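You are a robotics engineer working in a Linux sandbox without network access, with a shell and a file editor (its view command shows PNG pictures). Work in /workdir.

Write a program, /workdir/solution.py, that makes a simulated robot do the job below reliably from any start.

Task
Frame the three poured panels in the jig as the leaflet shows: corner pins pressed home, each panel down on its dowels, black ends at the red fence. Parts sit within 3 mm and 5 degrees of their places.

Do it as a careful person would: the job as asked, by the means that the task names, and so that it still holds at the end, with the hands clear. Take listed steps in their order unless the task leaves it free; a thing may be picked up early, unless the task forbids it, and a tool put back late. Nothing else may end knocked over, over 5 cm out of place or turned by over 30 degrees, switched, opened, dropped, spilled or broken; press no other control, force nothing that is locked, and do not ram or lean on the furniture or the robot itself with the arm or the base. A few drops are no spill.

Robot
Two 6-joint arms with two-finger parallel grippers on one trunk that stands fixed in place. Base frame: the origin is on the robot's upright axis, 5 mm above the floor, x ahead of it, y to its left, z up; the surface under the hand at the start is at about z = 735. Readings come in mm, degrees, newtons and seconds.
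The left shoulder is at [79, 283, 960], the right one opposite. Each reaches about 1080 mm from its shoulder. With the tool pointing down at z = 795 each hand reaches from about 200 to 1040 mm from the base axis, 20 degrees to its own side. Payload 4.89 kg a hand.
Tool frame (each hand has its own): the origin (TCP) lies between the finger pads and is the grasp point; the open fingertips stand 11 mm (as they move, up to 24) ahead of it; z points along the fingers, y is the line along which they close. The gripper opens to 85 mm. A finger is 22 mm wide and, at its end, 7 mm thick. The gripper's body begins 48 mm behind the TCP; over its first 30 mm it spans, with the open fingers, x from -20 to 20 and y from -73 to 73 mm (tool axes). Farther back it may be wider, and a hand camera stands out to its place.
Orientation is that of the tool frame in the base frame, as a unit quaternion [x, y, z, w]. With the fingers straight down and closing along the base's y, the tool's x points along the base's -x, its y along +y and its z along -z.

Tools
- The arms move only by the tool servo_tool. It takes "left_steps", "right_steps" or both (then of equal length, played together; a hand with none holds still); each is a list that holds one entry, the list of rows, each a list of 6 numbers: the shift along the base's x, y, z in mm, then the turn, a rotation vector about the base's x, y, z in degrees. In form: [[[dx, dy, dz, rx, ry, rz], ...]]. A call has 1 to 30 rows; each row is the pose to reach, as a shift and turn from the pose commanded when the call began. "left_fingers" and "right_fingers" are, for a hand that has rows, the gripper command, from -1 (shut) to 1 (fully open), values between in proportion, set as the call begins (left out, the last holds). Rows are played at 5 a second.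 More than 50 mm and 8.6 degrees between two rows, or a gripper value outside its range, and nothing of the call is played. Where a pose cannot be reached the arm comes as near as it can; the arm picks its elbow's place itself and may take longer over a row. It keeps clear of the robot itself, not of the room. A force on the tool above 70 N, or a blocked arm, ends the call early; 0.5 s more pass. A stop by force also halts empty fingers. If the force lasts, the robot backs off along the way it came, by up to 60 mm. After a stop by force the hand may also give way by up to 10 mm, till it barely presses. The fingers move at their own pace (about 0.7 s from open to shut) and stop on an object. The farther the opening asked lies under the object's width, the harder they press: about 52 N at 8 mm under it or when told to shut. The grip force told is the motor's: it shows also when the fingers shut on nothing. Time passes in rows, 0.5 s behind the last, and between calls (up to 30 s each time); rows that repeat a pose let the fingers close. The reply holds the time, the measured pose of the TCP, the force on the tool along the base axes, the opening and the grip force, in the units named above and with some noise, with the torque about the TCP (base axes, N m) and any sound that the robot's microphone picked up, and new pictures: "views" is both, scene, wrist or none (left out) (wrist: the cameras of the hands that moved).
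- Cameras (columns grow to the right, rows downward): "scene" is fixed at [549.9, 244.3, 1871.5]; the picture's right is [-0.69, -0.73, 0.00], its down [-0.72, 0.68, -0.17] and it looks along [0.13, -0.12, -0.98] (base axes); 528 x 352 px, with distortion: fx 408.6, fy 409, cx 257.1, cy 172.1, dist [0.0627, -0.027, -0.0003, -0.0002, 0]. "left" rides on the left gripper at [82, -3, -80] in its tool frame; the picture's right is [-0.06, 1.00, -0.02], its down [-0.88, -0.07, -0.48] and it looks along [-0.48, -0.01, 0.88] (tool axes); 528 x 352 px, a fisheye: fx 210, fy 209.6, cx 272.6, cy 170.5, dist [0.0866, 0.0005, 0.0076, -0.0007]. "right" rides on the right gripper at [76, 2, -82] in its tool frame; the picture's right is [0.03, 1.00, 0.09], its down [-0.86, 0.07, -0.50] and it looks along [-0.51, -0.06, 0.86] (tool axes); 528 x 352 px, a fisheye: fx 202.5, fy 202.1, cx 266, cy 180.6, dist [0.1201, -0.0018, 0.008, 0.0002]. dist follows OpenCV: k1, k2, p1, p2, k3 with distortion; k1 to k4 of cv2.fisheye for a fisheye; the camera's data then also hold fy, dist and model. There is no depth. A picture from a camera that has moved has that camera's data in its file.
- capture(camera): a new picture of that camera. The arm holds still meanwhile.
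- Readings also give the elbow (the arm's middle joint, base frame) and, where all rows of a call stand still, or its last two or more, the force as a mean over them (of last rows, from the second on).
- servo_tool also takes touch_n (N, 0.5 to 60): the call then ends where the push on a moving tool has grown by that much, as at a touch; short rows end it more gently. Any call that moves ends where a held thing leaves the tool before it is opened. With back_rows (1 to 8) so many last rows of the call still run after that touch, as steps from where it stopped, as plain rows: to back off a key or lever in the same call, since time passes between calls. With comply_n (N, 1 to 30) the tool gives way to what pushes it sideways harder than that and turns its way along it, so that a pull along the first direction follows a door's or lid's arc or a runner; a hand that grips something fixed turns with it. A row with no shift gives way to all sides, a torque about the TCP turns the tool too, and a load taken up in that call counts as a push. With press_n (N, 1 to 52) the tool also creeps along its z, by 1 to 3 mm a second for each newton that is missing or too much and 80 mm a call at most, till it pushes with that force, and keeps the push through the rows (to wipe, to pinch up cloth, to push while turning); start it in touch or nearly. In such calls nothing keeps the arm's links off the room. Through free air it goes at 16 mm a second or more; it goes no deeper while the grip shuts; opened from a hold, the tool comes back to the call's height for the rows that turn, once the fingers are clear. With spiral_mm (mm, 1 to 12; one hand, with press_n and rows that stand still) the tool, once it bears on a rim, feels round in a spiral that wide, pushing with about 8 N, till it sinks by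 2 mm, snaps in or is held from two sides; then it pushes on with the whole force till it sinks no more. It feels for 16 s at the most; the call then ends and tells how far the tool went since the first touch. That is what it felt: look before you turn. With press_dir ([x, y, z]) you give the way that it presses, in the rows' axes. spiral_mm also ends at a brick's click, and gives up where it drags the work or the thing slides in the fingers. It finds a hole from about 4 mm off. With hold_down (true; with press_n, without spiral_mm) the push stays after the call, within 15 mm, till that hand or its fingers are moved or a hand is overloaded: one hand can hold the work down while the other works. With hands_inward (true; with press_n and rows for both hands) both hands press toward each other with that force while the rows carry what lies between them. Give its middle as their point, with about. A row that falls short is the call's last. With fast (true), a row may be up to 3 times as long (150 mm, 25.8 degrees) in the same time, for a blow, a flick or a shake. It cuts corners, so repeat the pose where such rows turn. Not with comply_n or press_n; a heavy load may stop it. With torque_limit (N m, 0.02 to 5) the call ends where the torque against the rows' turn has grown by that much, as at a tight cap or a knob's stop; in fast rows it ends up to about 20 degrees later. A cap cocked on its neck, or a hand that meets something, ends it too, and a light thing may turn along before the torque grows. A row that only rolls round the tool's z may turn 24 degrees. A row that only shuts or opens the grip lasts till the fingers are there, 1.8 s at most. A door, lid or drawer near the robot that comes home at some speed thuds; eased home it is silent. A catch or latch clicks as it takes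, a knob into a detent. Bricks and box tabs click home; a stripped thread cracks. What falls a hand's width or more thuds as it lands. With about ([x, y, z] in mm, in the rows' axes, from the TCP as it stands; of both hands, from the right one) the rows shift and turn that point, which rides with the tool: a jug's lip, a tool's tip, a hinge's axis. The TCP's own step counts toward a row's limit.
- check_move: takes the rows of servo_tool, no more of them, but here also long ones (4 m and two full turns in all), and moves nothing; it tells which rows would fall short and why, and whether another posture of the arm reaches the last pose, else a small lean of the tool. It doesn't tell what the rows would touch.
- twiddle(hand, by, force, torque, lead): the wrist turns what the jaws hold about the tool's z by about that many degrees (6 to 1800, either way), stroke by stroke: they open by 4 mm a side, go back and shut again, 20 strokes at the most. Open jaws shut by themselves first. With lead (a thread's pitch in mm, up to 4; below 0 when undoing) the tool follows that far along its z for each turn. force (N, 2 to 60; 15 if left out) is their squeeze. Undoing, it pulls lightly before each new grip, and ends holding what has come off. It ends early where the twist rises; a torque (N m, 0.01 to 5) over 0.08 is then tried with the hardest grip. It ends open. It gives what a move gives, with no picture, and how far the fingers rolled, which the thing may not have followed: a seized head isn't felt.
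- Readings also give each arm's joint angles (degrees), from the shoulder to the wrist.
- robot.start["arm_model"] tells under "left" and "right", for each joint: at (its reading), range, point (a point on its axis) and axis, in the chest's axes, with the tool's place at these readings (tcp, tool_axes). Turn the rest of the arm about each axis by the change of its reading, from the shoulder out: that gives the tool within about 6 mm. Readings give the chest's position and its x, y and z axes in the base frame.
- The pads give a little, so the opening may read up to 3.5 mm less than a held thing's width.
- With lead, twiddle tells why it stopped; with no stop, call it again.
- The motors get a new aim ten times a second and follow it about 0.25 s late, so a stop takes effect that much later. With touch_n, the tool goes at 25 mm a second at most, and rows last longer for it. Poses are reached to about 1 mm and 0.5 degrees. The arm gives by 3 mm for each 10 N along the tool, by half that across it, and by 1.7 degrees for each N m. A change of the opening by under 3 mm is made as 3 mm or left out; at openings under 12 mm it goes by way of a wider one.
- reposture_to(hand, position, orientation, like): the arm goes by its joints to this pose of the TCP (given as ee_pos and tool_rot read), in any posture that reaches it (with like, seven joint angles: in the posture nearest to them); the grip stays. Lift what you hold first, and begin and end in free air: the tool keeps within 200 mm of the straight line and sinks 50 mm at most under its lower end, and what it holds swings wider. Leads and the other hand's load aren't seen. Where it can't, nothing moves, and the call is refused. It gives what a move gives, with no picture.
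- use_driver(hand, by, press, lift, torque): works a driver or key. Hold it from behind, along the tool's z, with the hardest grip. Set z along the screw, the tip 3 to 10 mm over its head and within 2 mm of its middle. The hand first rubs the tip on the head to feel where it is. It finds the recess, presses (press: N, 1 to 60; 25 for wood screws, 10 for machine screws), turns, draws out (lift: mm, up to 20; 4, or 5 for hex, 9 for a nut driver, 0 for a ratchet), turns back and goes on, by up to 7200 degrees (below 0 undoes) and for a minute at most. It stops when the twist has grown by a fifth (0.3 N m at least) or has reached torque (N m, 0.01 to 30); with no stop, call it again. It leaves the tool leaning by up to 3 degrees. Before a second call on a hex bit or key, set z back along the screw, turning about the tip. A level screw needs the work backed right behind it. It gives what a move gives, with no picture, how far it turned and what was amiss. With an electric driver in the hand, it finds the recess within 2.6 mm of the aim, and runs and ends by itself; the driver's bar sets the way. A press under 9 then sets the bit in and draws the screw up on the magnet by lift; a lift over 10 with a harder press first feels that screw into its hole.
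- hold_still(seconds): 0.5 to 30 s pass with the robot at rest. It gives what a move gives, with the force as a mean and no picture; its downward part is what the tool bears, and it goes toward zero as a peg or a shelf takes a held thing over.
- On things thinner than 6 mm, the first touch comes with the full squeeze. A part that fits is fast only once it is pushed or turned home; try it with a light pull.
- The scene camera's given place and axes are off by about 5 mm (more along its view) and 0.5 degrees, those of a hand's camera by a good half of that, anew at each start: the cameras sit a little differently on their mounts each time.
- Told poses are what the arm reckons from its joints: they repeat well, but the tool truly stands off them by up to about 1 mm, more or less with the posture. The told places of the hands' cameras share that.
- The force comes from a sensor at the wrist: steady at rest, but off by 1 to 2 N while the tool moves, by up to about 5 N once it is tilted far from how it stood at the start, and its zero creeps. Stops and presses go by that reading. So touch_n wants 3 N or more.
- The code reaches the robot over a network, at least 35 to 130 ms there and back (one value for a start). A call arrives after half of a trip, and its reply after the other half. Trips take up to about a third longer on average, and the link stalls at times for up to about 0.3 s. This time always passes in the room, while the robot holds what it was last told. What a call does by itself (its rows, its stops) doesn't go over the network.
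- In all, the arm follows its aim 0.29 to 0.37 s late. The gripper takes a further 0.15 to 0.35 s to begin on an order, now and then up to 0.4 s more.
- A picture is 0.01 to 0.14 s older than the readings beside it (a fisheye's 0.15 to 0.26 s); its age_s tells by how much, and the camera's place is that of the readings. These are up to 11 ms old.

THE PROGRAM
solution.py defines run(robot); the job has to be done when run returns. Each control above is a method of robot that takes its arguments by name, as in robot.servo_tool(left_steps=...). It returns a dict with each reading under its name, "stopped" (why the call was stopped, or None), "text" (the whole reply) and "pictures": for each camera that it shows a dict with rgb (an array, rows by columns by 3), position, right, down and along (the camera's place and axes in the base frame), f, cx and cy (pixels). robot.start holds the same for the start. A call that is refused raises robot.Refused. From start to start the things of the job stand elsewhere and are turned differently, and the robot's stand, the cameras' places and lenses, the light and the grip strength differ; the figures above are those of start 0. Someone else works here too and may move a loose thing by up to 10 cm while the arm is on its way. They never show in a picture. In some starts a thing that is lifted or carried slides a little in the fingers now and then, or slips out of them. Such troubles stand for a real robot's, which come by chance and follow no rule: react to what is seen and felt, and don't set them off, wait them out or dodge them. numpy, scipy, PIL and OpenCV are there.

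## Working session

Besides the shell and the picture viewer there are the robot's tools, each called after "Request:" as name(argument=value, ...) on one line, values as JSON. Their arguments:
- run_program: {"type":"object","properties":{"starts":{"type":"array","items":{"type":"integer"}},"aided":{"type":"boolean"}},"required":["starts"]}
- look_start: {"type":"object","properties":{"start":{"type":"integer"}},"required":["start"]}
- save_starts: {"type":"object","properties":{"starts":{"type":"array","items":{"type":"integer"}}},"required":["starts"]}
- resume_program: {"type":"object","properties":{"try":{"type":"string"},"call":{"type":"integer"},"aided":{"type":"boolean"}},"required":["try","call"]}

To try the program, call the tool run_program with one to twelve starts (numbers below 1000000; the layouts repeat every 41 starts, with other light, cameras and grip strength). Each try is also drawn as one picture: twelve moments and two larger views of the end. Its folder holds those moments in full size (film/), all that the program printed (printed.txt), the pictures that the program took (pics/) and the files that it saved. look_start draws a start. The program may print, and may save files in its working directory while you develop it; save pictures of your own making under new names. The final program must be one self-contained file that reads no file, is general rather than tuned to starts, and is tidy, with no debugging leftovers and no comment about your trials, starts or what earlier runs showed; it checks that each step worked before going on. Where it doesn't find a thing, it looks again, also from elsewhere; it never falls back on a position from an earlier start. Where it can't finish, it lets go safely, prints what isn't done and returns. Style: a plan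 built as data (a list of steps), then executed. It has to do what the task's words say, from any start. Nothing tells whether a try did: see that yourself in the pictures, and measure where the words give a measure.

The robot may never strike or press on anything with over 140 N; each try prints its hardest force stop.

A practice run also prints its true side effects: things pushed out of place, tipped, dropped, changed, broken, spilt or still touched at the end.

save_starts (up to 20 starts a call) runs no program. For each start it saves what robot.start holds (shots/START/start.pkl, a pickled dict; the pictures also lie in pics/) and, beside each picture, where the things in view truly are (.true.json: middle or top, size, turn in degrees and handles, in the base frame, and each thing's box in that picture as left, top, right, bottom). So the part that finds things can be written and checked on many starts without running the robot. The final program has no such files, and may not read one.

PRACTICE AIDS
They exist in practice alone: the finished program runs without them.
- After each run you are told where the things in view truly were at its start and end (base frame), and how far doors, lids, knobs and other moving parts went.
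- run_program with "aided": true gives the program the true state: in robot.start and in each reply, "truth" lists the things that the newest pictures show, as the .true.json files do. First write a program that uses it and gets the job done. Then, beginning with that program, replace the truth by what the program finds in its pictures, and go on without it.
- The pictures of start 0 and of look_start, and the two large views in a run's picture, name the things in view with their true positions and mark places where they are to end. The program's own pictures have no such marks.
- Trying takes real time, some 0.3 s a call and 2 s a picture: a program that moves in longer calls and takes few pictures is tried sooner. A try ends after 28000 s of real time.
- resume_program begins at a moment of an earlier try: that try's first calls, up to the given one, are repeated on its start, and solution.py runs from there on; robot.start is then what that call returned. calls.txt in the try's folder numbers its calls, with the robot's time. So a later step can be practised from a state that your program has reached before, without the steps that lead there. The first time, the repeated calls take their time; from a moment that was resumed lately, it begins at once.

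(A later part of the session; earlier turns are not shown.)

```bash
cd /workdir && cat src/f_bench.py
```

```text
# ---------------------------------------------------------------- the workbench and the way round it

@dataclass(eq=False)
class Part:
    kind: str
    shape: object
    pose: np.ndarray
    colour: str = ""
    seat: object = None                                             # where it is seated, once it is
    shades: np.ndarray = field(default_factory=lambda: np.full(2, 3.0))     # of a panel's ends
    toppled: bool = False                                           # a short bar on its side or its back
    failed_grips: list = field(default_factory=list)

    @property
    def place(self):
        return self.pose[:3, 3]


TABLE_Z = 735.0         # roughly, until it is measured on the jig
OVERHEAD = 1075.0       # a TCP height that clears everything on the table
CANDIDATES = {"long bar": 2, "short bar": 3, "panel": 1, "pin": 6}      # the most that are kept in mind, by colour
SURE = 0.47             # the least quality of a fit that counts as seeing a part
DETOURS = [(0, 0, 0)] + [size * way for size in (70, 150, 250) for way in [*map(level, range(0, 360, 45)), UP]]


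class Bench:
    """What is known of the things on the table, and safe moves of the working arm among them."""

    def __init__(self, robot):
        self.robot, self.arm, self.idle = robot, Arm(robot, "left"), Arm(robot, "right")
        self.table, self.scale, self.shapes = TABLE_Z, 1.0, {}
        self.jig = self.leaflet = self.board = None
        self.parts, self.wide_views = [], []
        self.colours = ()           # of the panels, in the leaflet's order
        self.decoys = []            # kinds and places of supposed parts that a close look ruled out
        self.held = None            # the part in the fingers
        self.in_hand = None         # its pose in the tool frame
        self.lost_at = None         # where a part slipped out

    @property
    def load(self):
        """The ends of the held part, in the tool frame."""
        ends = (self.held.shape.low[0], self.held.shape.high[0]) if self.held else ()
        return [apply(self.in_hand, (x, 0, 0)) for x in ends]

    @property
    def sideways(self):
        """The direction along the leaflet's foot, in which the parts lie beside the jig."""
        return self.leaflet.pose[:3, 0]

    @property
    def facing(self):
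        """The heading from the leaflet toward its reader."""
        return heading(self.sideways) - 90

    def distance(self, points, skip=None):
        """The distance of points from the table and the things known to be on it."""
        things = [thing for thing in (self.jig, self.board, *self.parts) if thing and thing is not skip]
        return np.min([points[..., 2] - self.table,
                       *(thing.shape.distance(apply(inverse(thing.pose), points)) for thing in things)], 0)

    def clearance(self, T, opening, skip=None):
        """The room round the hand at this pose."""
        balls = hand_balls(opening)
        return (self.distance(apply(T, balls[:, :3]), skip) - balls[:, 3]).min()

    def is_free(self, T):
        """Whether the arm reaches this pose, and it and its load keep off the leaflet."""
        if not self.arm.reaches(T):
            return False
        balls = np.array([*hand_balls(40), *((*end, 30) for end in self.load)])
        centres, radii = np.vstack([apply(T, balls[:, :3]), self.arm.posture(T)[1]]), np.append(balls[:, 3], 70)
        if self.leaflet is None:
            return (centres[:, 2] - radii).min() > OVERHEAD - 35
        return (self.leaflet.shape.distance(apply(inverse(self.leaflet.pose), centres)) > radii).all()

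    def is_near(self, place):
        return np.linalg.norm((place - self.arm.base)[:2]) < 1120

    def raised(self, T):
        """The pose, lifted if need be so that the hand and its load pass over all the parts."""
        if self.leaflet is None:
            return shifted(T, UP * max(0.0, OVERHEAD - T[2, 3]))
        balls = np.array([*hand_balls(40), *((*end, -7) for end in self.load)])
        return shifted(T, UP * max(0.0, self.table + 63 - (apply(T, balls[:, :3])[:, 2] - balls[:, 3]).min()))

    def route(self, goal):
        """Poses that go up, across and down to the goal, round whatever is in the way, and come to rest."""
        arm = self.arm
        start, end = self.raised(arm.aim), self.raised(goal)
        manners = [(bulge, True) for bulge in DETOURS[:10] if self.held] + [(bulge, False) for bulge in DETOURS]
        ways = ([self.raised(T) for T in arm.line(start, end, 25 if self.held else 45, *manner)] for manner in manners)
        for across in itertools.islice((way for way in ways if all(map(self.is_free, way[:-1]))), 3):
            poses = arm.line(arm.aim, start, 25) + across + arm.line(end, goal, 20) + [goal]
            if not arm.meets_robot(poses):
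                return poses
        return None

    def travel(self, goal, opening=None):
        poses = self.route(goal)
        if not poses:
            raise Setback("no free way for the arm")
        self.arm.follow(poses, opening)

    def look(self, target, distance, yaw, pitch=0.0, opening=None):
        """A picture of the target, from the pose nearest to the one asked that the arm can take."""
        outward = np.cross(-UP, level(heading(target - self.arm.base)))
        choices = itertools.product(range(-180, 180, 30), range(-30, 50, 10), (0, 50, 100))
        for roll, lean, farther in sorted(choices, key=lambda c: abs(c[0]) + 1.5 * abs(c[1]) + c[2]):
            axes = turn(lean * outward) @ tool_axes(yaw + roll, pitch + 7)
            in_tool = (80, 0, -80) + (distance + farther) * turn([0, -7, 0])[:, 2]
            T = pose(target - axes @ in_tool, axes)
            if self.is_free(self.raised(T)) and (poses := self.route(self.raised(T))):
                self.arm.follow(poses, opening)
                return self.arm.view()
        raise Setback("no place to look from")

    def park_idle_arm(self):
        for T in (self.raised(self.idle.aim), self.idle.ready, *self.idle.parked):
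            self.idle.move(T)

    def change_arms(self):
        trace("change arms")
        self.travel(self.arm.ready)
        self.arm, self.idle = self.idle, self.arm
        self.park_idle_arm()
        for T in (self.arm.parked[0], self.arm.ready):
            self.arm.move(T)
        self.calibrate()

    def find_jig(self):
        """Find the jig roughly, from high above."""
        middle = np.array([600, 200, TABLE_Z + 12])
        self.wide_views = [View(self.robot.start["pictures"]["scene"]), self.arm.view(self.robot.start)]
        for lookout in ((0, 200, 0), (0, -250, 0), (-100, 500, 0), (200, 0, 0), (0, 0, 0)):
            for guess, score in itertools.islice(spot_jig(self.wide_views[-2:], middle, 750), 2):
                if score > 0.1 and self.is_near(guess[:3, 3]) and self.confirm_jig(guess[:3, 3]):
                    return
            view = self.look(middle + lookout, 430, 180)
            self.wide_views += [View(self.robot.capture(camera="scene")["pictures"]["scene"]), view]
        raise Setback("the jig was not found")

    def confirm_jig(self, place):
        view = self.look(place, 420, 180)
        guess, _ = next(spot_jig([view], place, 300), (pose(place), 0))
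        fits = [(*fit_pose(Shape(**KIT["jig"], scale=scale), guess @ pose((0, 108 * (scale - 1), 0)), [view],
                           [20, 20, 8, 0.1, 0.1, 0.1], 12), scale) for scale in np.arange(0.85, 1.19, 0.03)]
        T, fit, scale = max(fits, key=lambda found: found[1].support)
        trace("jig", T, fit.support, scale)
        self.wide_views.append(view)
        if fit.support > SURE:
            self.jig, self.scale = Part("jig", Shape(**KIT["jig"], scale=scale), T), scale
        return fit.support > SURE

    def find_leaflet(self):
        """Find the leaflet, to keep clear of it, and read the order of the panels."""
        for yaw in (90, 270, 0, 180):
            self.wide_views.append(self.look(self.jig.place, 420, yaw))
            for foot, score in itertools.islice(spot_leaflet(self.wide_views, self.jig.pose), 2):
                trace("foot", foot, score)
                view = self.look(apply(card_on(foot), (60, 60, 0)), 400, heading(foot[:3, 0]) - 90, -18 - yaw / 30)
                self.colours, drawing = read_leaflet(view, foot)
                if self.colours:
                    card = card_on(foot @ pose((apply(inverse(foot), drawing)[0] - 125, 0, 0)))
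                    self.leaflet = Part("leaflet", Shape([((-245, 0, -200), (245, 345, 15))]), card)
                    return
        raise Setback("the leaflet could not be read")

    def calibrate(self):
        """Measure the kit's size, the table's height and the error of the camera's mount on the jig."""
        shape, T, scale, views = self.assembly(1.0), self.jig.pose, self.scale, []
        for aside, distance, yaw, pitch in ((0, 400, 0, 0), (-60, 290, 0, -15), (60, 200, -70, 0), (0, 200, 0, -25),
                                            (-60, 200, 70, 30)):
            views.append(self.look(T[:3, 3] + aside * self.sideways, distance, self.facing + yaw, pitch, 85))
            for search in (4, 0):
                T, scale, mount_error, fit = fit_jig_and_mount(shape, T, scale, views, search, self.unseated())
        trace("calibrated", T, scale, mount_error, fit.support, self.arm.side)
        for view in views:
            view.pose = view.told @ mount_error
        supports = [fit_pose(self.assembly(scale), T, [view], [0.1] * 6, 0, self.unseated())[1].support
                    for view in views]
        trace("by view", np.array(supports))
        if min(supports) < 0.5:                 # the jig may have been moved meanwhile
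            self.follow_jig(views[-1:]) if self.shapes else self.confirm_jig(self.jig.place)
            raise Setback("the jig could not be measured")
        self.move_jig(T)
        self.scale, self.table, self.arm.mount_error = scale, T[2, 3] - 12 * scale, mount_error
        self.shapes = {"pin": PinShape(scale), **{kind: Shape(**sizes, scale=scale) for kind, sizes in KIT.items()}}
        self.jig.shape = self.shapes["jig"]

    def move_jig(self, T):
        motion = T @ inverse(self.jig.pose)
        for part in [self.jig, *self.seated()]:
            part.pose = motion @ part.pose

    def unseated(self):
        return [part for part in self.parts if not part.seat]

    def seated(self):
        return [part for part in self.parts if part.seat]

    def loose(self, kind, colour=""):
        """The loose parts of a kind, those nearest to the jig first."""
        found = [part for part in self.parts if not part.seat and part.kind == kind and colour in ("", part.colour)]
        return sorted(found, key=lambda part: np.linalg.norm(part.place - self.jig.place))

    def assembly(self, scale):
        """The jig and the bars and panels in it, as one shape."""
        members = [(KIT["jig"], pose())] + [(KIT[part.kind], part.seat.poses(1.0)[0])
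                                            for part in self.seated() if part.kind in KIT]
        return Shape(*([apply(T, item) for sizes, T in members for item in sizes.get(key, ())]
                       for key in ("boxes", "holes")), scale)

    def follow_jig(self, views):
        """Measure the jig anew, since it lies loose; tells whether it was about where it had been."""
        shape, blockers = self.assembly(self.scale), self.unseated()

        def fitted(guess, pictures, search):
            return fit_pose(shape, guess, pictures, [search, search, 3, 1, 0.001, 0.001], search, blockers)

        T, fit = fitted(self.jig.pose, views, 5)
        trace("jig", inverse(self.jig.pose) @ T, fit.support, fit.ends)
        stayed = fit.support > 0.4
        for yaw in (180, 90, 270, 0):
            if fit.support > 0.4:
                break
            view = self.look(self.jig.place, 380, yaw, -10)
            guesses = [T, *(guess for guess, _ in itertools.islice(spot_moved_jig(view, shape, self.jig.pose), 3))]
            T, fit = max((fitted(guess, [view], 12) for guess in guesses), key=lambda found: found[1].support)
            trace("jig again", inverse(self.jig.pose) @ T, fit.support, fit.ends)
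        if fit.support <= 0.4:
            raise Setback("the jig is not where it was")
        self.move_jig(shifted(T, (self.jig.place[2] - T[2, 3]) * UP))
        return stayed

    def follow_board(self, views, guesses, search):
        """Take the best of these guesses for the pose of the board with the rack, if one is borne out."""
        shape, fits = self.shapes["board"], []
        for guess in guesses:
            T, fit = fit_pose(shape, guess, views, [search, search, 3, 0.01, 0.001, 0.001], search, self.parts)
            fits.append((fit.support * holes_seen(shape, T, views), T))
        quality, T = max(fits, key=lambda found: found[0], default=(0, None))
        trace("board", T, quality, [round(float(q), 2) for q, _ in fits])
        if quality > 0.35:
            self.board = Part("board", shape, T)

    def is_on_plate(self, place):
        """Whether a place is in the free middle of the jig."""
        return (abs(apply(inverse(self.jig.pose), place)[:2]) < (65, 30)).all()

    def settle_pin(self, part, views):
        """Put a lying pin's pose on the ground. On the white plate its edges also tell if its tip hangs down."""
        shape, yaw = part.shape, heading(part.pose[:3, 0])
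        depths = np.arange(0, shape.radius + 4.5, 0.25)
        solid = depths[self.distance(part.place - depths[:, None] * UP, part) <= 0]
        part.pose = flat_pose(part.place + (shape.radius - min(solid, default=shape.radius)) * UP, yaw)
        if self.is_on_plate(part.place):
            fits = [fit_pose(shape, nudged(part.pose, [0, 0, 0, 0.06 * pitch, 0, pitch]), views,
                             [2, 2, 10, 0.3, 0.01, 1.5], 2) for pitch in (0, 14)]
            T, fit = max(fits, key=lambda found: found[1].support)
            trace("settled", T, [round(float(f.support), 2) for _, f in fits])
            part.pose = T if fit.support > SURE else part.pose

    def overlaps(self, part, other):
        points = np.linspace(0.7 * part.shape.low[0], 0.7 * part.shape.high[0], 9)[:, None] * (1, 0, 0)
        points = apply(inverse(other.pose) @ part.pose, points + part.shape.boxes[0].mean(0))
        return (other.shape.distance(points) < 3).mean() > 0.35

    def measure(self, part, views, search):
        """Fit a loose part to the pictures; gives how well they bear it out."""
        if part.kind == "pin":
            part.pose, quality = measure_pin(part.shape, part.place, views)
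            return quality
        blockers = [other for other in self.parts if other is not part and not self.overlaps(part, other)]
        start, part.shape, part.toppled = part.pose, self.shapes[part.kind], False
        part.pose, quality = measure_block(part.kind, part.shape, start, views, search, blockers)
        if part.kind == "short bar" and 0.15 < quality < 0.75:
            for name, yaw in (("bar on its side", 0), ("bar on its side", 180), ("bar on its back", 0)):
                guess = flat_pose(start[:3, 3], heading(start[:3, 0]) + yaw)
                T, other = measure_block(part.kind, self.shapes[name], guess, views, search, blockers)
                trace("_variant", name, yaw, other, quality)
                if other > quality + 0.05 * (not part.toppled):
                    part.shape, part.pose, part.toppled, quality = self.shapes[name], T, True, other
        if part.kind == "panel" and quality > SURE:
            shares = paint(part.shape, part.pose, views)
            part.colour = max(shares, key=shares.get)
            part.shades = np.minimum(part.shades, end_shades(part.shape, part.pose, views))
            if part.shades[1] < part.shades[0]:
                part.pose, part.shades = part.pose @ flat_pose((0, 0, 0), 180), part.shades[::-1]
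        return quality

    def recognise(self, kind, views, middle, half):
        """Add to the known parts those of this kind that the pictures show round this place."""
        shape, middle = self.shapes[kind], np.array([*middle[:2], self.table + 6])
        if abs(apply(inverse(self.jig.pose), middle)[:2]).max() < 150:
            middle += 12 * UP
        if kind == "pin":
            spots = itertools.islice(spot_pins(views, middle + 6 * UP, half), 16)
            found = [Part(kind, shape, T) for T, score in spots if score > 0.3]
        else:
            spots = itertools.islice(spot_blocks(views, kind, shape, middle, half), 8)
            quality = {part: self.measure(part, views, (14, 6, 6)) for part in (Part(kind, shape, T) for T, _ in spots)}
            found = [part for part in sorted(quality, key=quality.get, reverse=True) if quality[part] > SURE]
        for part in found:
            known = [other for other in self.parts if (other.kind, other.colour) == (kind, part.colour)]
            if len(known) < CANDIDATES[kind] and self.is_likely(part) and self.is_new(part):
                self.parts.append(part)
                trace("found", kind, part.colour, part.pose, kind == "pin" or quality[part], part.toppled)

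    def is_likely(self, part):
        """Whether a supposed part lies near enough to where its kind is laid out, or to the jig."""
        places = self.lookouts(part.kind)[:2 if part.kind == "pin" else 3]
        return self.is_near(part.place) and any(np.linalg.norm(part.place - place) < 330 for place in places)

    def is_new(self, part):
        """Whether a supposed part is none of those known, no dowel, and nothing that a close look has ruled out."""
        others = [other for other in (self.board, *self.parts) if other and other is not part]
        places = [place for kind, place in self.decoys if kind == part.kind]
        if part.kind == "pin":
            places += [other.place for other in others if other.kind == "pin"]
            places += [apply(bar.pose, np.multiply((x, 16, 13), self.scale))
                       for bar in others if bar.kind == "long bar" for x in (-70, 0, 70)]
        elif any(self.overlaps(part, other) for other in others):
            return False
        return all(np.linalg.norm((part.place - place)[:2]) > 11 for place in places)

    def survey(self, middle, kinds, yaw=0.0, distance=390.0):
        """Look over the table round this place."""
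        middle, yaw = np.array([*middle[:2], self.table]), yaw + self.facing
        views = [self.look(middle + aside * distance * level(yaw + 40), distance, yaw, 0, 85)
                 for aside in (-0.2, 0.2)]
        for kind in kinds:
            self.recognise(kind, views, middle, 0.6 * distance)
        if "panel" in kinds or "pin" in kinds:
            self.follow_board(views, itertools.islice(spot_board(views, self.shapes["board"], middle), 4), 10)

    def beside_jig(self):
        return [self.jig.place + side * 330 * self.sideways for side in (-1, 1)]

    def take_stock(self):
        for middle in reversed(self.beside_jig()):
            self.survey(middle, ("long bar", "panel", "short bar"))

    def lookouts(self, kind):
        """Places round which to search for a kind of part, the likeliest first."""
        left, right = self.beside_jig()
        if kind == "pin" and self.board:
            return [apply(self.board.pose, (0, -120, 0)), self.jig.place, right]
        return [left, self.jig.place, right] if "bar" in kind else [right, self.jig.place, left]

    def search(self, kind, colour, places, yaws, distance):
        """Survey these places from several sides until one more such part turns up; tells whether one did."""
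        known = len(self.loose(kind, colour))
        for yaw, place in itertools.product(yaws, places):
            self.survey(place, [kind], yaw, distance)
            if len(self.loose(kind, colour)) > known:
                return True
        return False

    def close_views(self, part):
        """Two pictures of a part, one from either side."""
        yaw = heading(self.arm.base - part.place)
        if part.kind != "pin":
            yaw += wrap(2 * (heading(part.pose[:3, 1]) - yaw)) / 2
        distance = 150 + 0.3 * part.shape.high[0]
        return [self.look(part.place, distance, yaw, pitch, 40) for pitch in (-26, 24)]

    def examine(self, part):
        """Measure a loose part from close by; tells whether it is there."""
        views = self.close_views(part)
        if part.kind != "pin":
            quality = self.measure(part, views, (10, 5, 5))
            trace("examined", part.kind, part.colour, part.pose, quality, part.shades)
            return quality > SURE
        part.pose = next(spot_pins(views, part.place, 14), (part.pose,))[0]
        quality = self.measure(part, views, 0)
        if quality > SURE and abs(part.pose[2, 0]) > 0.7:       # only a low view tells which end is up
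            views.append(self.look(part.place, 150, heading(self.arm.base - part.place), -50))
            quality = self.measure(part, views, 0)
        trace("examined", part.kind, part.colour, part.pose, quality)
        if self.board and np.linalg.norm(self.board.place - part.place) < 230:
            self.follow_board(views, [self.board.pose], 4)
        if abs(part.pose[2, 0]) < 0.7:
            self.settle_pin(part, views)
        return quality > SURE and all(np.linalg.norm((part.place - other.place)[:2]) > 8
                                      for other in self.seated() if other.kind == "pin")

    def fetchable(self, kind, colour):
        """A loose part of this kind, freshly measured. One that was lost comes first: it may lie in the way."""
        if self.lost_at is not None:
            place, self.lost_at = self.lost_at, None
            self.search(kind, colour, [place], (0, 90, -45), 250)
        for _ in range(8):
            if not (self.loose(kind, colour) or self.search(kind, colour, self.lookouts(kind), (0, 90, -45), 310)):
                break
            part = self.loose(kind, colour)[0]
            expected, is_there = part.place, False
            try:
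                is_there = self.examine(part)
            finally:
                if not is_there:
                    self.parts.remove(part)
            if not is_there:
                self.decoys.append((kind, expected))
                self.search(kind, colour, [expected], (0,), 250)
            elif part.colour == colour:
                return part
        self.decoys, self.parts = [], self.seated()
        self.take_stock()
        raise Setback(f"no {kind} was found")
```

Request:
run_program(starts=[1019,1021,1022,1023,1024,1003,1004,1006,1007,1011], aided=true)

```text
start 1019: the program ran to its end; ended at 673 s after 405 calls; force stops 0; side effects: none; picture: runs/022_start1019/film.png
truly, at the start (base frame, mm): framing jig middle [600.0, 470.0, 754.0], turned -89.0 degrees; long frame bar middle [580.0, 779.0, 760.0], turned 170.0 degrees; short frame bar middle [499.0, 906.0, 760.0], turned 6.0 degrees; long frame bar middle [568.0, 683.0, 760.0], turned 177.0 degrees; short frame bar middle [589.0, 855.0, 760.0], turned -172.0 degrees; pink poured panel middle [632.0, 219.0, 759.0], turned -79.0 degrees; purple poured panel middle [656.0, 69.0, 759.0], turned 99.0 degrees; teal poured panel middle [702.0, 146.0, 759.0], turned 80.0 degrees; corner pin middle [434.0, 259.0, 750.0], turned -139.0 degrees; corner pin middle [542.0, 221.0, 757.0], turned 70.0 degrees; corner pin middle [440.0, 131.0, 750.0], turned 84.0 degrees; corner pin middle [588.0, 122.0, 757.0], turned 176.0 degrees; panel board middle [626.0, 151.0, 757.0], turned -95.0 degrees; frame bar board middle [575.0, 783.0, 748.0], turned -95.0 degrees
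truly, at the end (base frame, mm): framing jig middle [597.0, 465.0, 754.0], turned -90.0 degrees; long frame bar middle [668.0, 466.0, 765.0], turned 90.0 degrees; short frame bar middle [597.0, 350.0, 765.0], turned 0.0 degrees; long frame bar middle [526.0, 466.0, 765.0], turned -90.0 degrees; short frame bar middle [598.0, 581.0, 765.0], turned 180.0 degrees; pink poured panel middle [598.0, 531.0, 772.0], turned -90.0 degrees; purple poured panel middle [597.0, 466.0, 772.0], turned -90.0 degrees; teal poured panel middle [597.0, 401.0, 772.0], turned -90.0 degrees; corner pin middle [683.0, 581.0, 770.0], turned -74.0 degrees; corner pin middle [513.0, 582.0, 770.0], turned -44.0 degrees; corner pin middle [682.0, 350.0, 770.0], turned -170.0 degrees; corner pin middle [512.0, 350.0, 770.0], turned -103.0 degrees; framing leaflet middle [908.0, 483.0, 885.0], turned -89.0 degrees; panel board middle [626.0, 151.0, 757.0], turned -95.0 degrees; frame bar board middle [575.0, 783.0, 748.0], turned -95.0 degrees
Done: the frame is pinned and the three panels are seated.

start 1021: the program ran to its end; ended at 261 s after 159 calls; force stops 0; side effects: none; picture: runs/022_start1021/film.png
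truly, at the start (base frame, mm): framing jig middle [434.0, 528.0, 743.0], turned -176.0 degrees; long frame bar middle [429.0, 796.0, 749.0], turned -180.0 degrees; short frame bar middle [444.0, 947.0, 746.0], turned -4.0 degrees; long frame bar middle [430.0, 724.0, 749.0], turned -180.0 degrees; short frame bar middle [416.0, 871.0, 749.0], turned -168.0 degrees; purple poured panel middle [469.0, 261.0, 749.0], turned -75.0 degrees; pink poured panel middle [478.0, 185.0, 749.0], turned -68.0 degrees; teal poured panel middle [515.0, 96.0, 749.0], turned 105.0 degrees; corner pin middle [377.0, 293.0, 747.0], turned 148.0 degrees; corner pin middle [350.0, 196.0, 747.0], turned -75.0 degrees; corner pin middle [359.0, 120.0, 747.0], turned 115.0 degrees; corner pin middle [333.0, 72.0, 756.0], turned -134.0 degrees; yellow towel middle [746.0, 139.0, 758.0], its own corners [[646.0, 173.0, 755.0], [712.0, 74.0, 734.0], [844.0, 159.0, 734.0], [682.0, 202.0, 734.0]], 19% lying open; panel board middle [455.0, 178.0, 747.0], turned -86.0 degrees; frame bar board middle [429.0, 809.0, 736.0], turned -90.0 degrees; quarter marker middle [498.0, 1051.0, 750.0], turned 92.0 degrees
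truly, at the end (base frame, mm): framing jig middle [434.0, 529.0, 743.0], turned -175.0 degrees; long frame bar middle [441.0, 448.0, 756.0], turned 5.0 degrees; short frame bar middle [444.0, 947.0, 746.0], turned -4.0 degrees; long frame bar middle [428.0, 610.0, 756.0], turned -175.0 degrees; short frame bar middle [416.0, 871.0, 749.0], turned -168.0 degrees; purple poured panel middle [469.0, 261.0, 749.0], turned -75.0 degrees; pink poured panel middle [478.0, 185.0, 749.0], turned -68.0 degrees; teal poured panel middle [515.0, 96.0, 749.0], turned 105.0 degrees; corner pin middle [377.0, 293.0, 747.0], turned 148.0 degrees; corner pin middle [350.0, 196.0, 747.0], turned -75.0 degrees; corner pin middle [359.0, 120.0, 747.0], turned 115.0 degrees; corner pin middle [333.0, 72.0, 756.0], turned -134.0 degrees; frame bar board middle [429.0, 809.0, 736.0], turned -90.0 degrees; quarter marker middle [498.0, 1051.0, 750.0], turned 92.0 degrees; teal t-shirt middle [681.0, 868.0, 765.0], its own corners (two of the hem, then the upper outer ends) [[603.0, 860.0, 735.0], [674.0, 872.0, 735.0], [734.0, 772.0, 734.0], [624.0, 943.0, 734.0]], the middle of its top edge [766.0, 849.0, 738.0], 20% lying open; quarter marker middle [574.0, 1039.0, 747.0], turned 66.0 degrees
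Setback (seat the left short bar): there is no room to take the short bar
Setback (seat the left short bar): there is no room to take the short bar
Setback (seat the left short bar): there is no room to take the short bar
Setback (seat the left short bar): there is no room to take the short bar
Setback (seat the left short bar): the fingers met something beside the short bar
Setback (seat the left short bar): there is no room to take the short bar
Setback (seat the left short bar): there is no room to take the short bar
Setback (seat the left short bar): there is no room to take the short bar
Not done: seat the left short bar; seat the right short bar; seat the near left pin; seat the far left pin; seat the near right pin; seat the far right pin; seat the left panel; seat the middle panel; seat the right panel; check the panels; withdraw the hand

start 1022: the program ran to its end; ended at 716 s after 424 calls; force stops 0; side effects: none; picture: runs/022_start1022/film.png
truly, at the start (base frame, mm): framing jig middle [759.0, 47.0, 757.0], turned -129.0 degrees; long frame bar middle [941.0, 327.0, 763.0], turned 141.0 degrees; short frame bar middle [1026.0, 413.0, 763.0], turned 137.0 degrees; long frame bar middle [895.0, 248.0, 763.0], turned 141.0 degrees; short frame bar middle [1010.0, 359.0, 763.0], turned 138.0 degrees; purple poured panel middle [606.0, -202.0, 762.0], turned -134.0 degrees; pink poured panel middle [637.0, -139.0, 762.0], turned -131.0 degrees; teal poured panel middle [504.0, -256.0, 762.0], turned 49.0 degrees; corner pin middle [441.0, -59.0, 754.0], turned 153.0 degrees; corner pin middle [525.0, -94.0, 760.0], turned 28.0 degrees; corner pin middle [501.0, -127.0, 760.0], turned 176.0 degrees; corner pin middle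 [371.0, -129.0, 753.0], turned -42.0 degrees; panel board middle [577.0, -174.0, 760.0], turned -127.0 degrees; frame bar board middle [954.0, 320.0, 751.0], turned -129.0 degrees
truly, at the end (base frame, mm): framing jig middle [751.0, 48.0, 757.0], turned -131.0 degrees; long frame bar middle [806.0, 1.0, 768.0], turned 49.0 degrees; short frame bar middle [675.0, -41.0, 768.0], turned -40.0 degrees; long frame bar middle [696.0, 96.0, 768.0], turned -130.0 degrees; short frame bar middle [828.0, 138.0, 768.0], turned 139.0 degrees; purple poured panel middle [795.0, 99.0, 775.0], turned -131.0 degrees; pink poured panel middle [751.0, 49.0, 775.0], turned -130.0 degrees; teal poured panel middle [708.0, -3.0, 775.0], turned -131.0 degrees; corner pin middle [609.0, 15.0, 773.0], turned -170.0 degrees; corner pin middle [762.0, 195.0, 773.0], turned -157.0 degrees; corner pin middle [894.0, 82.0, 773.0], turned 143.0 degrees; corner pin middle [740.0, -98.0, 773.0], turned 106.0 degrees; framing leaflet middle [987.0, -139.0, 884.0], turned -135.0 degrees; frame bar board middle [954.0, 320.0, 751.0], turned -129.0 degrees; panel board middle [577.0, -174.0, 760.0], turned -127.0 degrees
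Setback (seat the near left pin): the fingers met something beside the pin
Done: the frame is pinned and the three panels are seated.

start 1023: the program ran to its end; ended at 1933 s after 1483 calls; force stops 0; side effects: none; picture: runs/022_start1023/film.png
truly, at the start (base frame, mm): framing jig middle [607.0, 537.0, 740.0], turned -11.0 degrees; long frame bar middle [658.0, 822.0, 745.0], turned 170.0 degrees; short frame bar middle [599.0, 958.0, 745.0], turned -13.0 degrees; long frame bar middle [610.0, 744.0, 745.0], turned 165.0 degrees; short frame bar middle [650.0, 894.0, 745.0], turned -12.0 degrees; purple poured panel middle [698.0, 82.0, 746.0], turned -66.0 degrees; pink poured panel middle [655.0, 201.0, 746.0], turned 80.0 degrees; teal poured panel middle [643.0, 286.0, 746.0], turned 83.0 degrees; corner pin middle [542.0, 297.0, 743.0], turned -69.0 degrees; corner pin middle [458.0, 277.0, 738.0], turned 179.0 degrees; corner pin middle [525.0, 200.0, 743.0], turned -156.0 degrees; corner pin middle [504.0, 80.0, 743.0], turned 97.0 degrees; panel board middle [615.0, 192.0, 743.0], turned -96.0 degrees
truly, at the end (base frame, mm): framing jig middle [605.0, 533.0, 740.0], turned -11.0 degrees; long frame bar middle [621.0, 612.0, 752.0], turned 169.0 degrees; short frame bar middle [477.0, 558.0, 752.0], turned 79.0 degrees; long frame bar middle [590.0, 454.0, 752.0], turned -11.0 degrees; short frame bar middle [680.0, 887.0, 745.0], turned -12.0 degrees; purple poured panel middle [698.0, 82.0, 746.0], turned -66.0 degrees; pink poured panel middle [655.0, 201.0, 746.0], turned 80.0 degrees; teal poured panel middle [643.0, 286.0, 746.0], turned 83.0 degrees; corner pin middle [542.0, 297.0, 743.0], turned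 -69.0 degrees; corner pin middle [458.0, 277.0, 738.0], turned 179.0 degrees; corner pin middle [525.0, 200.0, 743.0], turned -156.0 degrees; corner pin middle [504.0, 80.0, 743.0], turned 97.0 degrees; frame bar board middle [647.0, 838.0, 733.0], turned -98.0 degrees; teal t-shirt middle [927.0, 854.0, 762.0], its own corners (two of the hem, then the upper outer ends) [[848.0, 858.0, 732.0], [920.0, 859.0, 732.0], [965.0, 751.0, 731.0], [880.0, 936.0, 731.0]], the middle of its top edge [1007.0, 823.0, 735.0], 20% lying open; hour marker middle [784.0, 1104.0, 745.0], turned 84.0 degrees
Setback (seat the far long bar): stopped in row 5 (left hand): the held thing left the tool; the commanded pose is now the measured one
Setback (seat the left short bar): the fingers met something beside the short bar
Setback (seat the right short bar): no short bar was found
Setback (seat the right short bar): no short bar was found
Setback (seat the right short bar): no short bar was found
Setback (seat the right short bar): no short bar was found
Setback (seat the right short bar): no short bar was found
Setback (seat the right short bar): no short bar was found
Setback (seat the right short bar): no short bar was found
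Setback (seat the right short bar): no short bar was found
Not done: seat the right short bar; seat the near left pin; seat the far left pin; seat the near right pin; seat the far right pin; seat the left panel; seat the middle panel; seat the right panel; check the panels; withdraw the hand

start 1024: the program ran to its end; ended at 795 s after 489 calls; force stops 1, the hardest at 70 N; side effects: none; picture: runs/022_start1024/film.png
truly, at the start (base frame, mm): framing jig middle [719.0, 186.0, 746.0], turned -135.0 degrees; long frame bar middle [893.0, 435.0, 753.0], turned 146.0 degrees; short frame bar middle [954.0, 524.0, 753.0], turned 154.0 degrees; long frame bar middle [853.0, 374.0, 753.0], turned 146.0 degrees; short frame bar middle [941.0, 486.0, 753.0], turned -28.0 degrees; pink poured panel middle [562.0, 11.0, 752.0], turned -125.0 degrees; purple poured panel middle [498.0, -204.0, 752.0], turned -134.0 degrees; teal poured panel middle [482.0, -30.0, 752.0], turned -139.0 degrees; corner pin middle [488.0, 87.0, 750.0], turned 38.0 degrees; corner pin middle [420.0, 96.0, 745.0], turned 135.0 degrees; corner pin middle [378.0, -28.0, 750.0], turned -146.0 degrees; corner pin middle [316.0, -47.0, 750.0], turned 105.0 degrees; panel board middle [498.0, -53.0, 750.0], turned -133.0 degrees; yellow towel middle [701.0, -289.0, 761.0], its own corners [[653.0, -196.0, 759.0], [632.0, -312.0, 738.0], [786.0, -343.0, 738.0], [699.0, -199.0, 738.0]], 19% lying open
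truly, at the end (base frame, mm): framing jig middle [718.0, 185.0, 746.0], turned -135.0 degrees; long frame bar middle [775.0, 128.0, 759.0], turned 45.0 degrees; short frame bar middle [810.0, 277.0, 759.0], turned -45.0 degrees; long frame bar middle [662.0, 241.0, 759.0], turned -135.0 degrees; short frame bar middle [627.0, 93.0, 759.0], turned 135.0 degrees; pink poured panel middle [770.0, 237.0, 766.0], turned -135.0 degrees; purple poured panel middle [719.0, 185.0, 766.0], turned -135.0 degrees; teal poured panel middle [666.0, 133.0, 766.0], turned -135.0 degrees; corner pin middle [743.0, 344.0, 764.0], turned -147.0 degrees; corner pin middle [877.0, 209.0, 764.0], turned -173.0 degrees; corner pin middle [559.0, 160.0, 764.0], turned -124.0 degrees; corner pin middle [694.0, 25.0, 764.0], turned -153.0 degrees; framing leaflet middle [969.0, -13.0, 869.0], turned -120.0 degrees; frame bar board middle [901.0, 445.0, 740.0], turned -124.0 degrees; teal t-shirt middle [1158.0, 283.0, 769.0], its own corners (two of the hem, then the upper outer ends) [[1096.0, 332.0, 738.0], [1156.0, 291.0, 738.0], [1130.0, 177.0, 738.0], [1168.0, 377.0, 738.0]], the middle of its top edge [1206.0, 211.0, 742.0], 20% lying open
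Setback (seat the near right pin): stopped in row 11 (left hand): the force on the tool passed its limit at 70 N (the readings are from after the stop); the commanded pose is now the measured one
Setback (seat the right panel): the panel is not square between the fingers
Done: the frame is pinned and the three panels are seated.

start 1003: the program ran to its end; ended at 659 s after 430 calls; force stops 0; side effects: none; picture: runs/022_start1003/film.png
truly, at the start (base frame, mm): framing jig middle [697.0, 5.0, 743.0], turned -119.0 degrees; long frame bar middle [876.0, 258.0, 749.0], turned 132.0 degrees; short frame bar middle [1009.0, 319.0, 749.0], turned -41.0 degrees; long frame bar middle [837.0, 203.0, 749.0], turned 132.0 degrees; short frame bar middle [950.0, 294.0, 749.0], turned 130.0 degrees; pink poured panel middle [450.0, -349.0, 749.0], turned 45.0 degrees; purple poured panel middle [498.0, -304.0, 749.0], turned -135.0 degrees; teal poured panel middle [545.0, -229.0, 749.0], turned -118.0 degrees; corner pin middle [427.0, -45.0, 739.0], turned 100.0 degrees; corner pin middle [363.0, -101.0, 739.0], turned 61.0 degrees; corner pin middle [380.0, -184.0, 755.0], turned 125.0 degrees; corner pin middle [335.0, -140.0, 739.0], turned -74.0 degrees; panel board middle [490.0, -268.0, 746.0], turned -135.0 degrees; yellow towel middle [690.0, -464.0, 758.0], its own corners [[640.0, -372.0, 756.0], [621.0, -489.0, 735.0], [775.0, -516.0, 735.0], [686.0, -374.0, 735.0]], 19% lying open; framing leaflet middle [913.0, -203.0, 864.0], turned -132.0 degrees
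truly, at the end (base frame, mm): framing jig middle [699.0, 3.0, 743.0], turned -120.0 degrees; long frame bar middle [765.0, -34.0, 755.0], turned 61.0 degrees; short frame bar middle [638.0, -105.0, 755.0], turned 151.0 degrees; long frame bar middle [633.0, 41.0, 755.0], turned -120.0 degrees; short frame bar middle [760.0, 112.0, 755.0], turned -29.0 degrees; pink poured panel middle [734.0, 64.0, 762.0], turned -120.0 degrees; purple poured panel middle [699.0, 4.0, 762.0], turned -120.0 degrees; teal poured panel middle [664.0, -57.0, 762.0], turned -120.0 degrees; corner pin middle [681.0, 157.0, 760.0], turned -155.0 degrees; corner pin middle [840.0, 67.0, 760.0], turned 157.0 degrees; corner pin middle [558.0, -60.0, 760.0], turned 140.0 degrees; corner pin middle [717.0, -150.0, 760.0], turned 122.0 degrees; framing leaflet middle [913.0, -203.0, 864.0], turned -132.0 degrees; frame bar board middle [908.0, 266.0, 737.0], turned -138.0 degrees; teal t-shirt middle [1136.0, 116.0, 766.0], its own corners (two of the hem, then the upper outer ends) [[1073.0, 164.0, 735.0], [1134.0, 124.0, 735.0], [1110.0, 9.0, 735.0], [1144.0, 210.0, 735.0]], the middle of its top edge [1185.0, 45.0, 739.0], 20% lying open
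Setback (seat the left panel): the fingers met something beside the panel
Done: the frame is pinned and the three panels are seated.

start 1004: the program ran to its end; ended at 1308 s after 783 calls; force stops 0; side effects: frame bar board was pushed out of place; picture: runs/022_start1004/film.png
truly, at the start (base frame, mm): framing jig middle [755.0, -42.0, 748.0], turned 146.0 degrees; long frame bar middle [927.0, 212.0, 754.0], turned 133.0 degrees; short frame bar middle [1010.0, 281.0, 754.0], turned 140.0 degrees; long frame bar middle [868.0, 140.0, 754.0], turned 139.0 degrees; short frame bar middle [993.0, 235.0, 754.0], turned 137.0 degrees; teal poured panel middle [589.0, -203.0, 754.0], turned 38.0 degrees; pink poured panel middle [434.0, -383.0, 748.0], turned 48.0 degrees; purple poured panel middle [542.0, -279.0, 754.0], turned 62.0 degrees; corner pin middle [553.0, -97.0, 747.0], turned 140.0 degrees; corner pin middle [459.0, -188.0, 751.0], turned -54.0 degrees; corner pin middle [341.0, -196.0, 746.0], turned -76.0 degrees; corner pin middle [414.0, -251.0, 751.0], turned -32.0 degrees; yellow towel middle [703.0, -511.0, 764.0], its own corners [[658.0, -416.0, 761.0], [633.0, -532.0, 740.0], [786.0, -568.0, 740.0], [704.0, -422.0, 740.0]], 19% lying open; panel board middle [528.0, -247.0, 751.0], turned -129.0 degrees; framing leaflet middle [941.0, -276.0, 863.0], turned -140.0 degrees
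truly, at the end (base frame, mm): framing jig middle [745.0, -31.0, 748.0], turned 148.0 degrees; long frame bar middle [819.0, 5.0, 765.0], turned 115.0 degrees; short frame bar middle [867.0, -147.0, 765.0], turned -151.0 degrees; long frame bar middle [879.0, -4.0, 765.0], turned 116.0 degrees; short frame bar middle [630.0, 34.0, 761.0], turned 83.0 degrees; teal poured panel middle [589.0, -203.0, 754.0], turned 38.0 degrees; pink poured panel middle [434.0, -383.0, 748.0], turned 48.0 degrees; purple poured panel middle [542.0, -279.0, 754.0], turned 62.0 degrees; corner pin middle [943.0, -105.0, 772.0], turned -41.0 degrees; corner pin middle [742.0, -63.0, 757.0], turned 159.0 degrees; corner pin middle [341.0, -196.0, 746.0], turned -76.0 degrees; corner pin middle [414.0, -251.0, 751.0], turned -32.0 degrees; framing leaflet middle [941.0, -276.0, 863.0], turned -140.0 degrees; panel board middle [528.0, -247.0, 751.0], turned -129.0 degrees; frame bar board middle [951.0, 287.0, 742.0], turned -140.0 degrees; teal t-shirt middle [1178.0, 45.0, 771.0], its own corners (two of the hem, then the upper outer ends) [[1118.0, 96.0, 741.0], [1176.0, 53.0, 741.0], [1147.0, -60.0, 740.0], [1191.0, 139.0, 740.0]], the middle of its top edge [1224.0, -28.0, 744.0], 20% lying open
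Setback (seat the far long bar): stopped in row 6 (left hand): the held thing left the tool; the commanded pose is now the measured one
Setback (seat the right short bar): the short bar does not go into its seat
Setback (seat the right short bar): the short bar does not go into its seat
Setback (seat the right short bar): the short bar is not down in its seat
Setback (seat the right short bar): the short bar is not down in its seat
Setback (seat the far left pin): the jig is not where it was
Setback (seat the far left pin): the jig is not where it was
Setback (seat the far left pin): stopped in row 9 (left hand): the held thing left the tool; the commanded pose is now the measured one
Setback (seat the far left pin): the jig is not where it was
Setback (seat the far left pin): the jig is not where it was
Setback (seat the far left pin): stopped in row 28 (left hand): the held thing left the tool; the commanded pose is now the measured one
Setback (seat the far left pin): stopped in row 6 (left hand): the held thing left the tool; the commanded pose is now the measured one
Setback (seat the far left pin): the jig is not where it was
Not done: seat the far left pin; seat the near right pin; seat the far right pin; seat the left panel; seat the middle panel; seat the right panel; check the panels; withdraw the hand

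start 1006: the program ran to its end; ended at 1808 s after 1373 calls; force stops 1, the hardest at 83 N; side effects: none; picture: runs/022_start1006/film.png
truly, at the start (base frame, mm): framing jig middle [668.0, 7.0, 755.0], turned -50.0 degrees; long frame bar middle [883.0, 241.0, 762.0], turned 146.0 degrees; short frame bar middle [961.0, 323.0, 762.0], turned 134.0 degrees; long frame bar middle [828.0, 167.0, 762.0], turned -50.0 degrees; short frame bar middle [948.0, 267.0, 762.0], turned 140.0 degrees; pink poured panel middle [401.0, -388.0, 760.0], turned 149.0 degrees; purple poured panel middle [541.0, -242.0, 761.0], turned 42.0 degrees; teal poured panel middle [510.0, -334.0, 761.0], turned 59.0 degrees; corner pin middle [485.0, -74.0, 753.0], turned -55.0 degrees; corner pin middle [407.0, -226.0, 759.0], turned -163.0 degrees; corner pin middle [414.0, -245.0, 759.0], turned 45.0 degrees; corner pin middle [340.0, -296.0, 759.0], turned -65.0 degrees; panel board middle [482.0, -277.0, 759.0], turned -135.0 degrees; yellow towel middle [646.0, -487.0, 771.0], its own corners [[600.0, -392.0, 769.0], [576.0, -508.0, 748.0], [730.0, -542.0, 748.0], [646.0, -397.0, 748.0]], 19% lying open; framing leaflet middle [933.0, -246.0, 872.0], turned -135.0 degrees
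truly, at the end (base frame, mm): framing jig middle [662.0, 10.0, 755.0], turned -50.0 degrees; long frame bar middle [717.0, 56.0, 767.0], turned 130.0 degrees; short frame bar middle [738.0, -80.0, 767.0], turned 40.0 degrees; long frame bar middle [608.0, -36.0, 767.0], turned -50.0 degrees; short frame bar middle [587.0, 99.0, 767.0], turned 40.0 degrees; pink poured panel middle [401.0, -388.0, 760.0], turned 149.0 degrees; purple poured panel middle [541.0, -242.0, 761.0], turned 42.0 degrees; teal poured panel middle [510.0, -334.0, 761.0], turned 59.0 degrees; corner pin middle [521.0, 44.0, 771.0], turned -145.0 degrees; corner pin middle [653.0, 154.0, 771.0], turned 14.0 degrees; corner pin middle [672.0, -135.0, 771.0], turned 103.0 degrees; frame bar board middle [896.0, 235.0, 750.0], turned -130.0 degrees; teal t-shirt middle [1117.0, 74.0, 779.0], its own corners (two of the hem, then the upper outer ends) [[1056.0, 124.0, 748.0], [1114.0, 82.0, 748.0], [1086.0, -32.0, 748.0], [1129.0, 168.0, 748.0]], the middle of its top edge [1163.0, 1.0, 752.0], 20% lying open; quarter marker middle [1121.0, 332.0, 763.0], turned 47.0 degrees
Setback (seat the left short bar): the fingers met something beside the short bar
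Setback (seat the near left pin): the pin is not in its hole
Setback (seat the near left pin): the pin is not in its hole
Setback (seat the far left pin): the pin is not in its hole
Setback (seat the far left pin): the pin is not in its hole
Setback (seat the far left pin): stopped in row 18 (left hand): the force on the tool passed its limit at 83 N (the readings are from after the stop); the commanded pose is now the measured one
Setback (seat the far right pin): no pin was found
Setback (seat the far right pin): no pin was found
Setback (seat the far right pin): no pin was found
Setback (seat the far right pin): no pin was found
Setback (seat the far right pin): no pin was found
Setback (seat the far right pin): no pin was found
Setback (seat the far right pin): no pin was found
Setback (seat the far right pin): no pin was found
Not done: seat the far right pin; seat the left panel; seat the middle panel; seat the right panel; check the panels; withdraw the hand

start 1007: the program ran to its end; ended at 804 s after 480 calls; force stops 0; side effects: none; picture: runs/022_start1007/film.png
truly, at the start (base frame, mm): framing jig middle [675.0, -64.0, 747.0], turned -137.0 degrees; long frame bar middle [896.0, 177.0, 754.0], turned 132.0 degrees; short frame bar middle [933.0, 323.0, 754.0], turned -53.0 degrees; long frame bar middle [859.0, 92.0, 754.0], turned 139.0 degrees; short frame bar middle [953.0, 222.0, 754.0], turned -42.0 degrees; purple poured panel middle [453.0, -307.0, 754.0], turned -144.0 degrees; pink poured panel middle [390.0, -368.0, 754.0], turned -160.0 degrees; teal poured panel middle [515.0, -231.0, 754.0], turned -125.0 degrees; corner pin middle [464.0, -131.0, 751.0], turned 13.0 degrees; corner pin middle [401.0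, -202.0, 751.0], turned -71.0 degrees; corner pin middle [330.0, -171.0, 751.0], turned 173.0 degrees; corner pin middle [290.0, -303.0, 751.0], turned 88.0 degrees; yellow towel middle [642.0, -536.0, 762.0], its own corners [[599.0, -440.0, 760.0], [572.0, -555.0, 739.0], [724.0, -594.0, 739.0], [645.0, -446.0, 739.0]], 19% lying open; framing leaflet middle [884.0, -304.0, 877.0], turned -130.0 degrees; panel board middle [438.0, -287.0, 751.0], turned -140.0 degrees
truly, at the end (base frame, mm): framing jig middle [674.0, -62.0, 747.0], turned -137.0 degrees; long frame bar middle [728.0, -121.0, 760.0], turned 43.0 degrees; short frame bar middle [578.0, -150.0, 760.0], turned 133.0 degrees; long frame bar middle [620.0, -3.0, 760.0], turned -137.0 degrees; short frame bar middle [770.0, 26.0, 760.0], turned 133.0 degrees; purple poured panel middle [729.0, -12.0, 767.0], turned -137.0 degrees; pink poured panel middle [675.0, -62.0, 767.0], turned -137.0 degrees; teal poured panel middle [620.0, -111.0, 767.0], turned -137.0 degrees; corner pin middle [706.0, 97.0, 765.0], turned -164.0 degrees; corner pin middle [835.0, -44.0, 765.0], turned 140.0 degrees; corner pin middle [513.0, -80.0, 765.0], turned 149.0 degrees; corner pin middle [643.0, -221.0, 765.0], turned 107.0 degrees; framing leaflet middle [884.0, -304.0, 877.0], turned -130.0 degrees; frame bar board middle [914.0, 173.0, 741.0], turned -130.0 degrees; teal t-shirt middle [1130.0, 10.0, 770.0], its own corners (two of the hem, then the upper outer ends) [[1070.0, 63.0, 739.0], [1128.0, 19.0, 739.0], [1096.0, -94.0, 739.0], [1145.0, 104.0, 739.0]], the middle of its top edge [1174.0, -64.0, 743.0], 20% lying open
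Done: the frame is pinned and the three panels are seated.

start 1011: the program ran to its end; ended at 872 s after 494 calls; force stops 0; side effects: none; picture: runs/022_start1011/film.png
truly, at the start (base frame, mm): framing jig middle [828.0, 73.0, 755.0], turned -133.0 degrees; long frame bar middle [979.0, 329.0, 761.0], turned 147.0 degrees; short frame bar middle [1089.0, 429.0, 761.0], turned 145.0 degrees; long frame bar middle [943.0, 268.0, 761.0], turned 144.0 degrees; short frame bar middle [1034.0, 381.0, 761.0], turned 160.0 degrees; teal poured panel middle [644.0, -199.0, 761.0], turned -107.0 degrees; pink poured panel middle [609.0, -283.0, 761.0], turned 96.0 degrees; purple poured panel middle [672.0, -96.0, 761.0], turned 46.0 degrees; corner pin middle [627.0, -8.0, 759.0], turned -18.0 degrees; corner pin middle [502.0, -60.0, 754.0], turned -177.0 degrees; corner pin middle [521.0, -124.0, 759.0], turned 42.0 degrees; corner pin middle [437.0, -116.0, 751.0], turned -52.0 degrees; panel board middle [615.0, -162.0, 759.0], turned -126.0 degrees; yellow towel middle [822.0, -399.0, 770.0], its own corners [[769.0, -308.0, 768.0], [754.0, -426.0, 747.0], [909.0, -448.0, 747.0], [816.0, -310.0, 747.0]], 19% lying open
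truly, at the end (base frame, mm): framing jig middle [828.0, 75.0, 755.0], turned -134.0 degrees; long frame bar middle [884.0, 22.0, 767.0], turned 46.0 degrees; short frame bar middle [743.0, -16.0, 767.0], turned 137.0 degrees; long frame bar middle [773.0, 127.0, 767.0], turned -134.0 degrees; short frame bar middle [914.0, 164.0, 767.0], turned 136.0 degrees; teal poured panel middle [877.0, 125.0, 774.0], turned -133.0 degrees; pink poured panel middle [829.0, 75.0, 774.0], turned -133.0 degrees; purple poured panel middle [780.0, 23.0, 774.0], turned -133.0 degrees; corner pin middle [848.0, 227.0, 772.0], turned -173.0 degrees; corner pin middle [980.0, 102.0, 772.0], turned 164.0 degrees; corner pin middle [677.0, 47.0, 772.0], turned -176.0 degrees; corner pin middle [809.0, -78.0, 772.0], turned 149.0 degrees; framing leaflet middle [1094.0, -133.0, 888.0], turned -127.0 degrees; frame bar board middle [999.0, 344.0, 749.0], turned -126.0 degrees; panel board middle [615.0, -162.0, 759.0], turned -126.0 degrees
Setback (seat the far left pin): the pin is not down in its seat
Setback (seat the left panel): stopped in row 16 (left hand): the held thing left the tool; the commanded pose is now the measured one
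Setback (seat the right panel): stopped in row 6 (left hand): the held thing left the tool; the commanded pose is now the measured one
Done: the frame is pinned and the three panels are seated.
```

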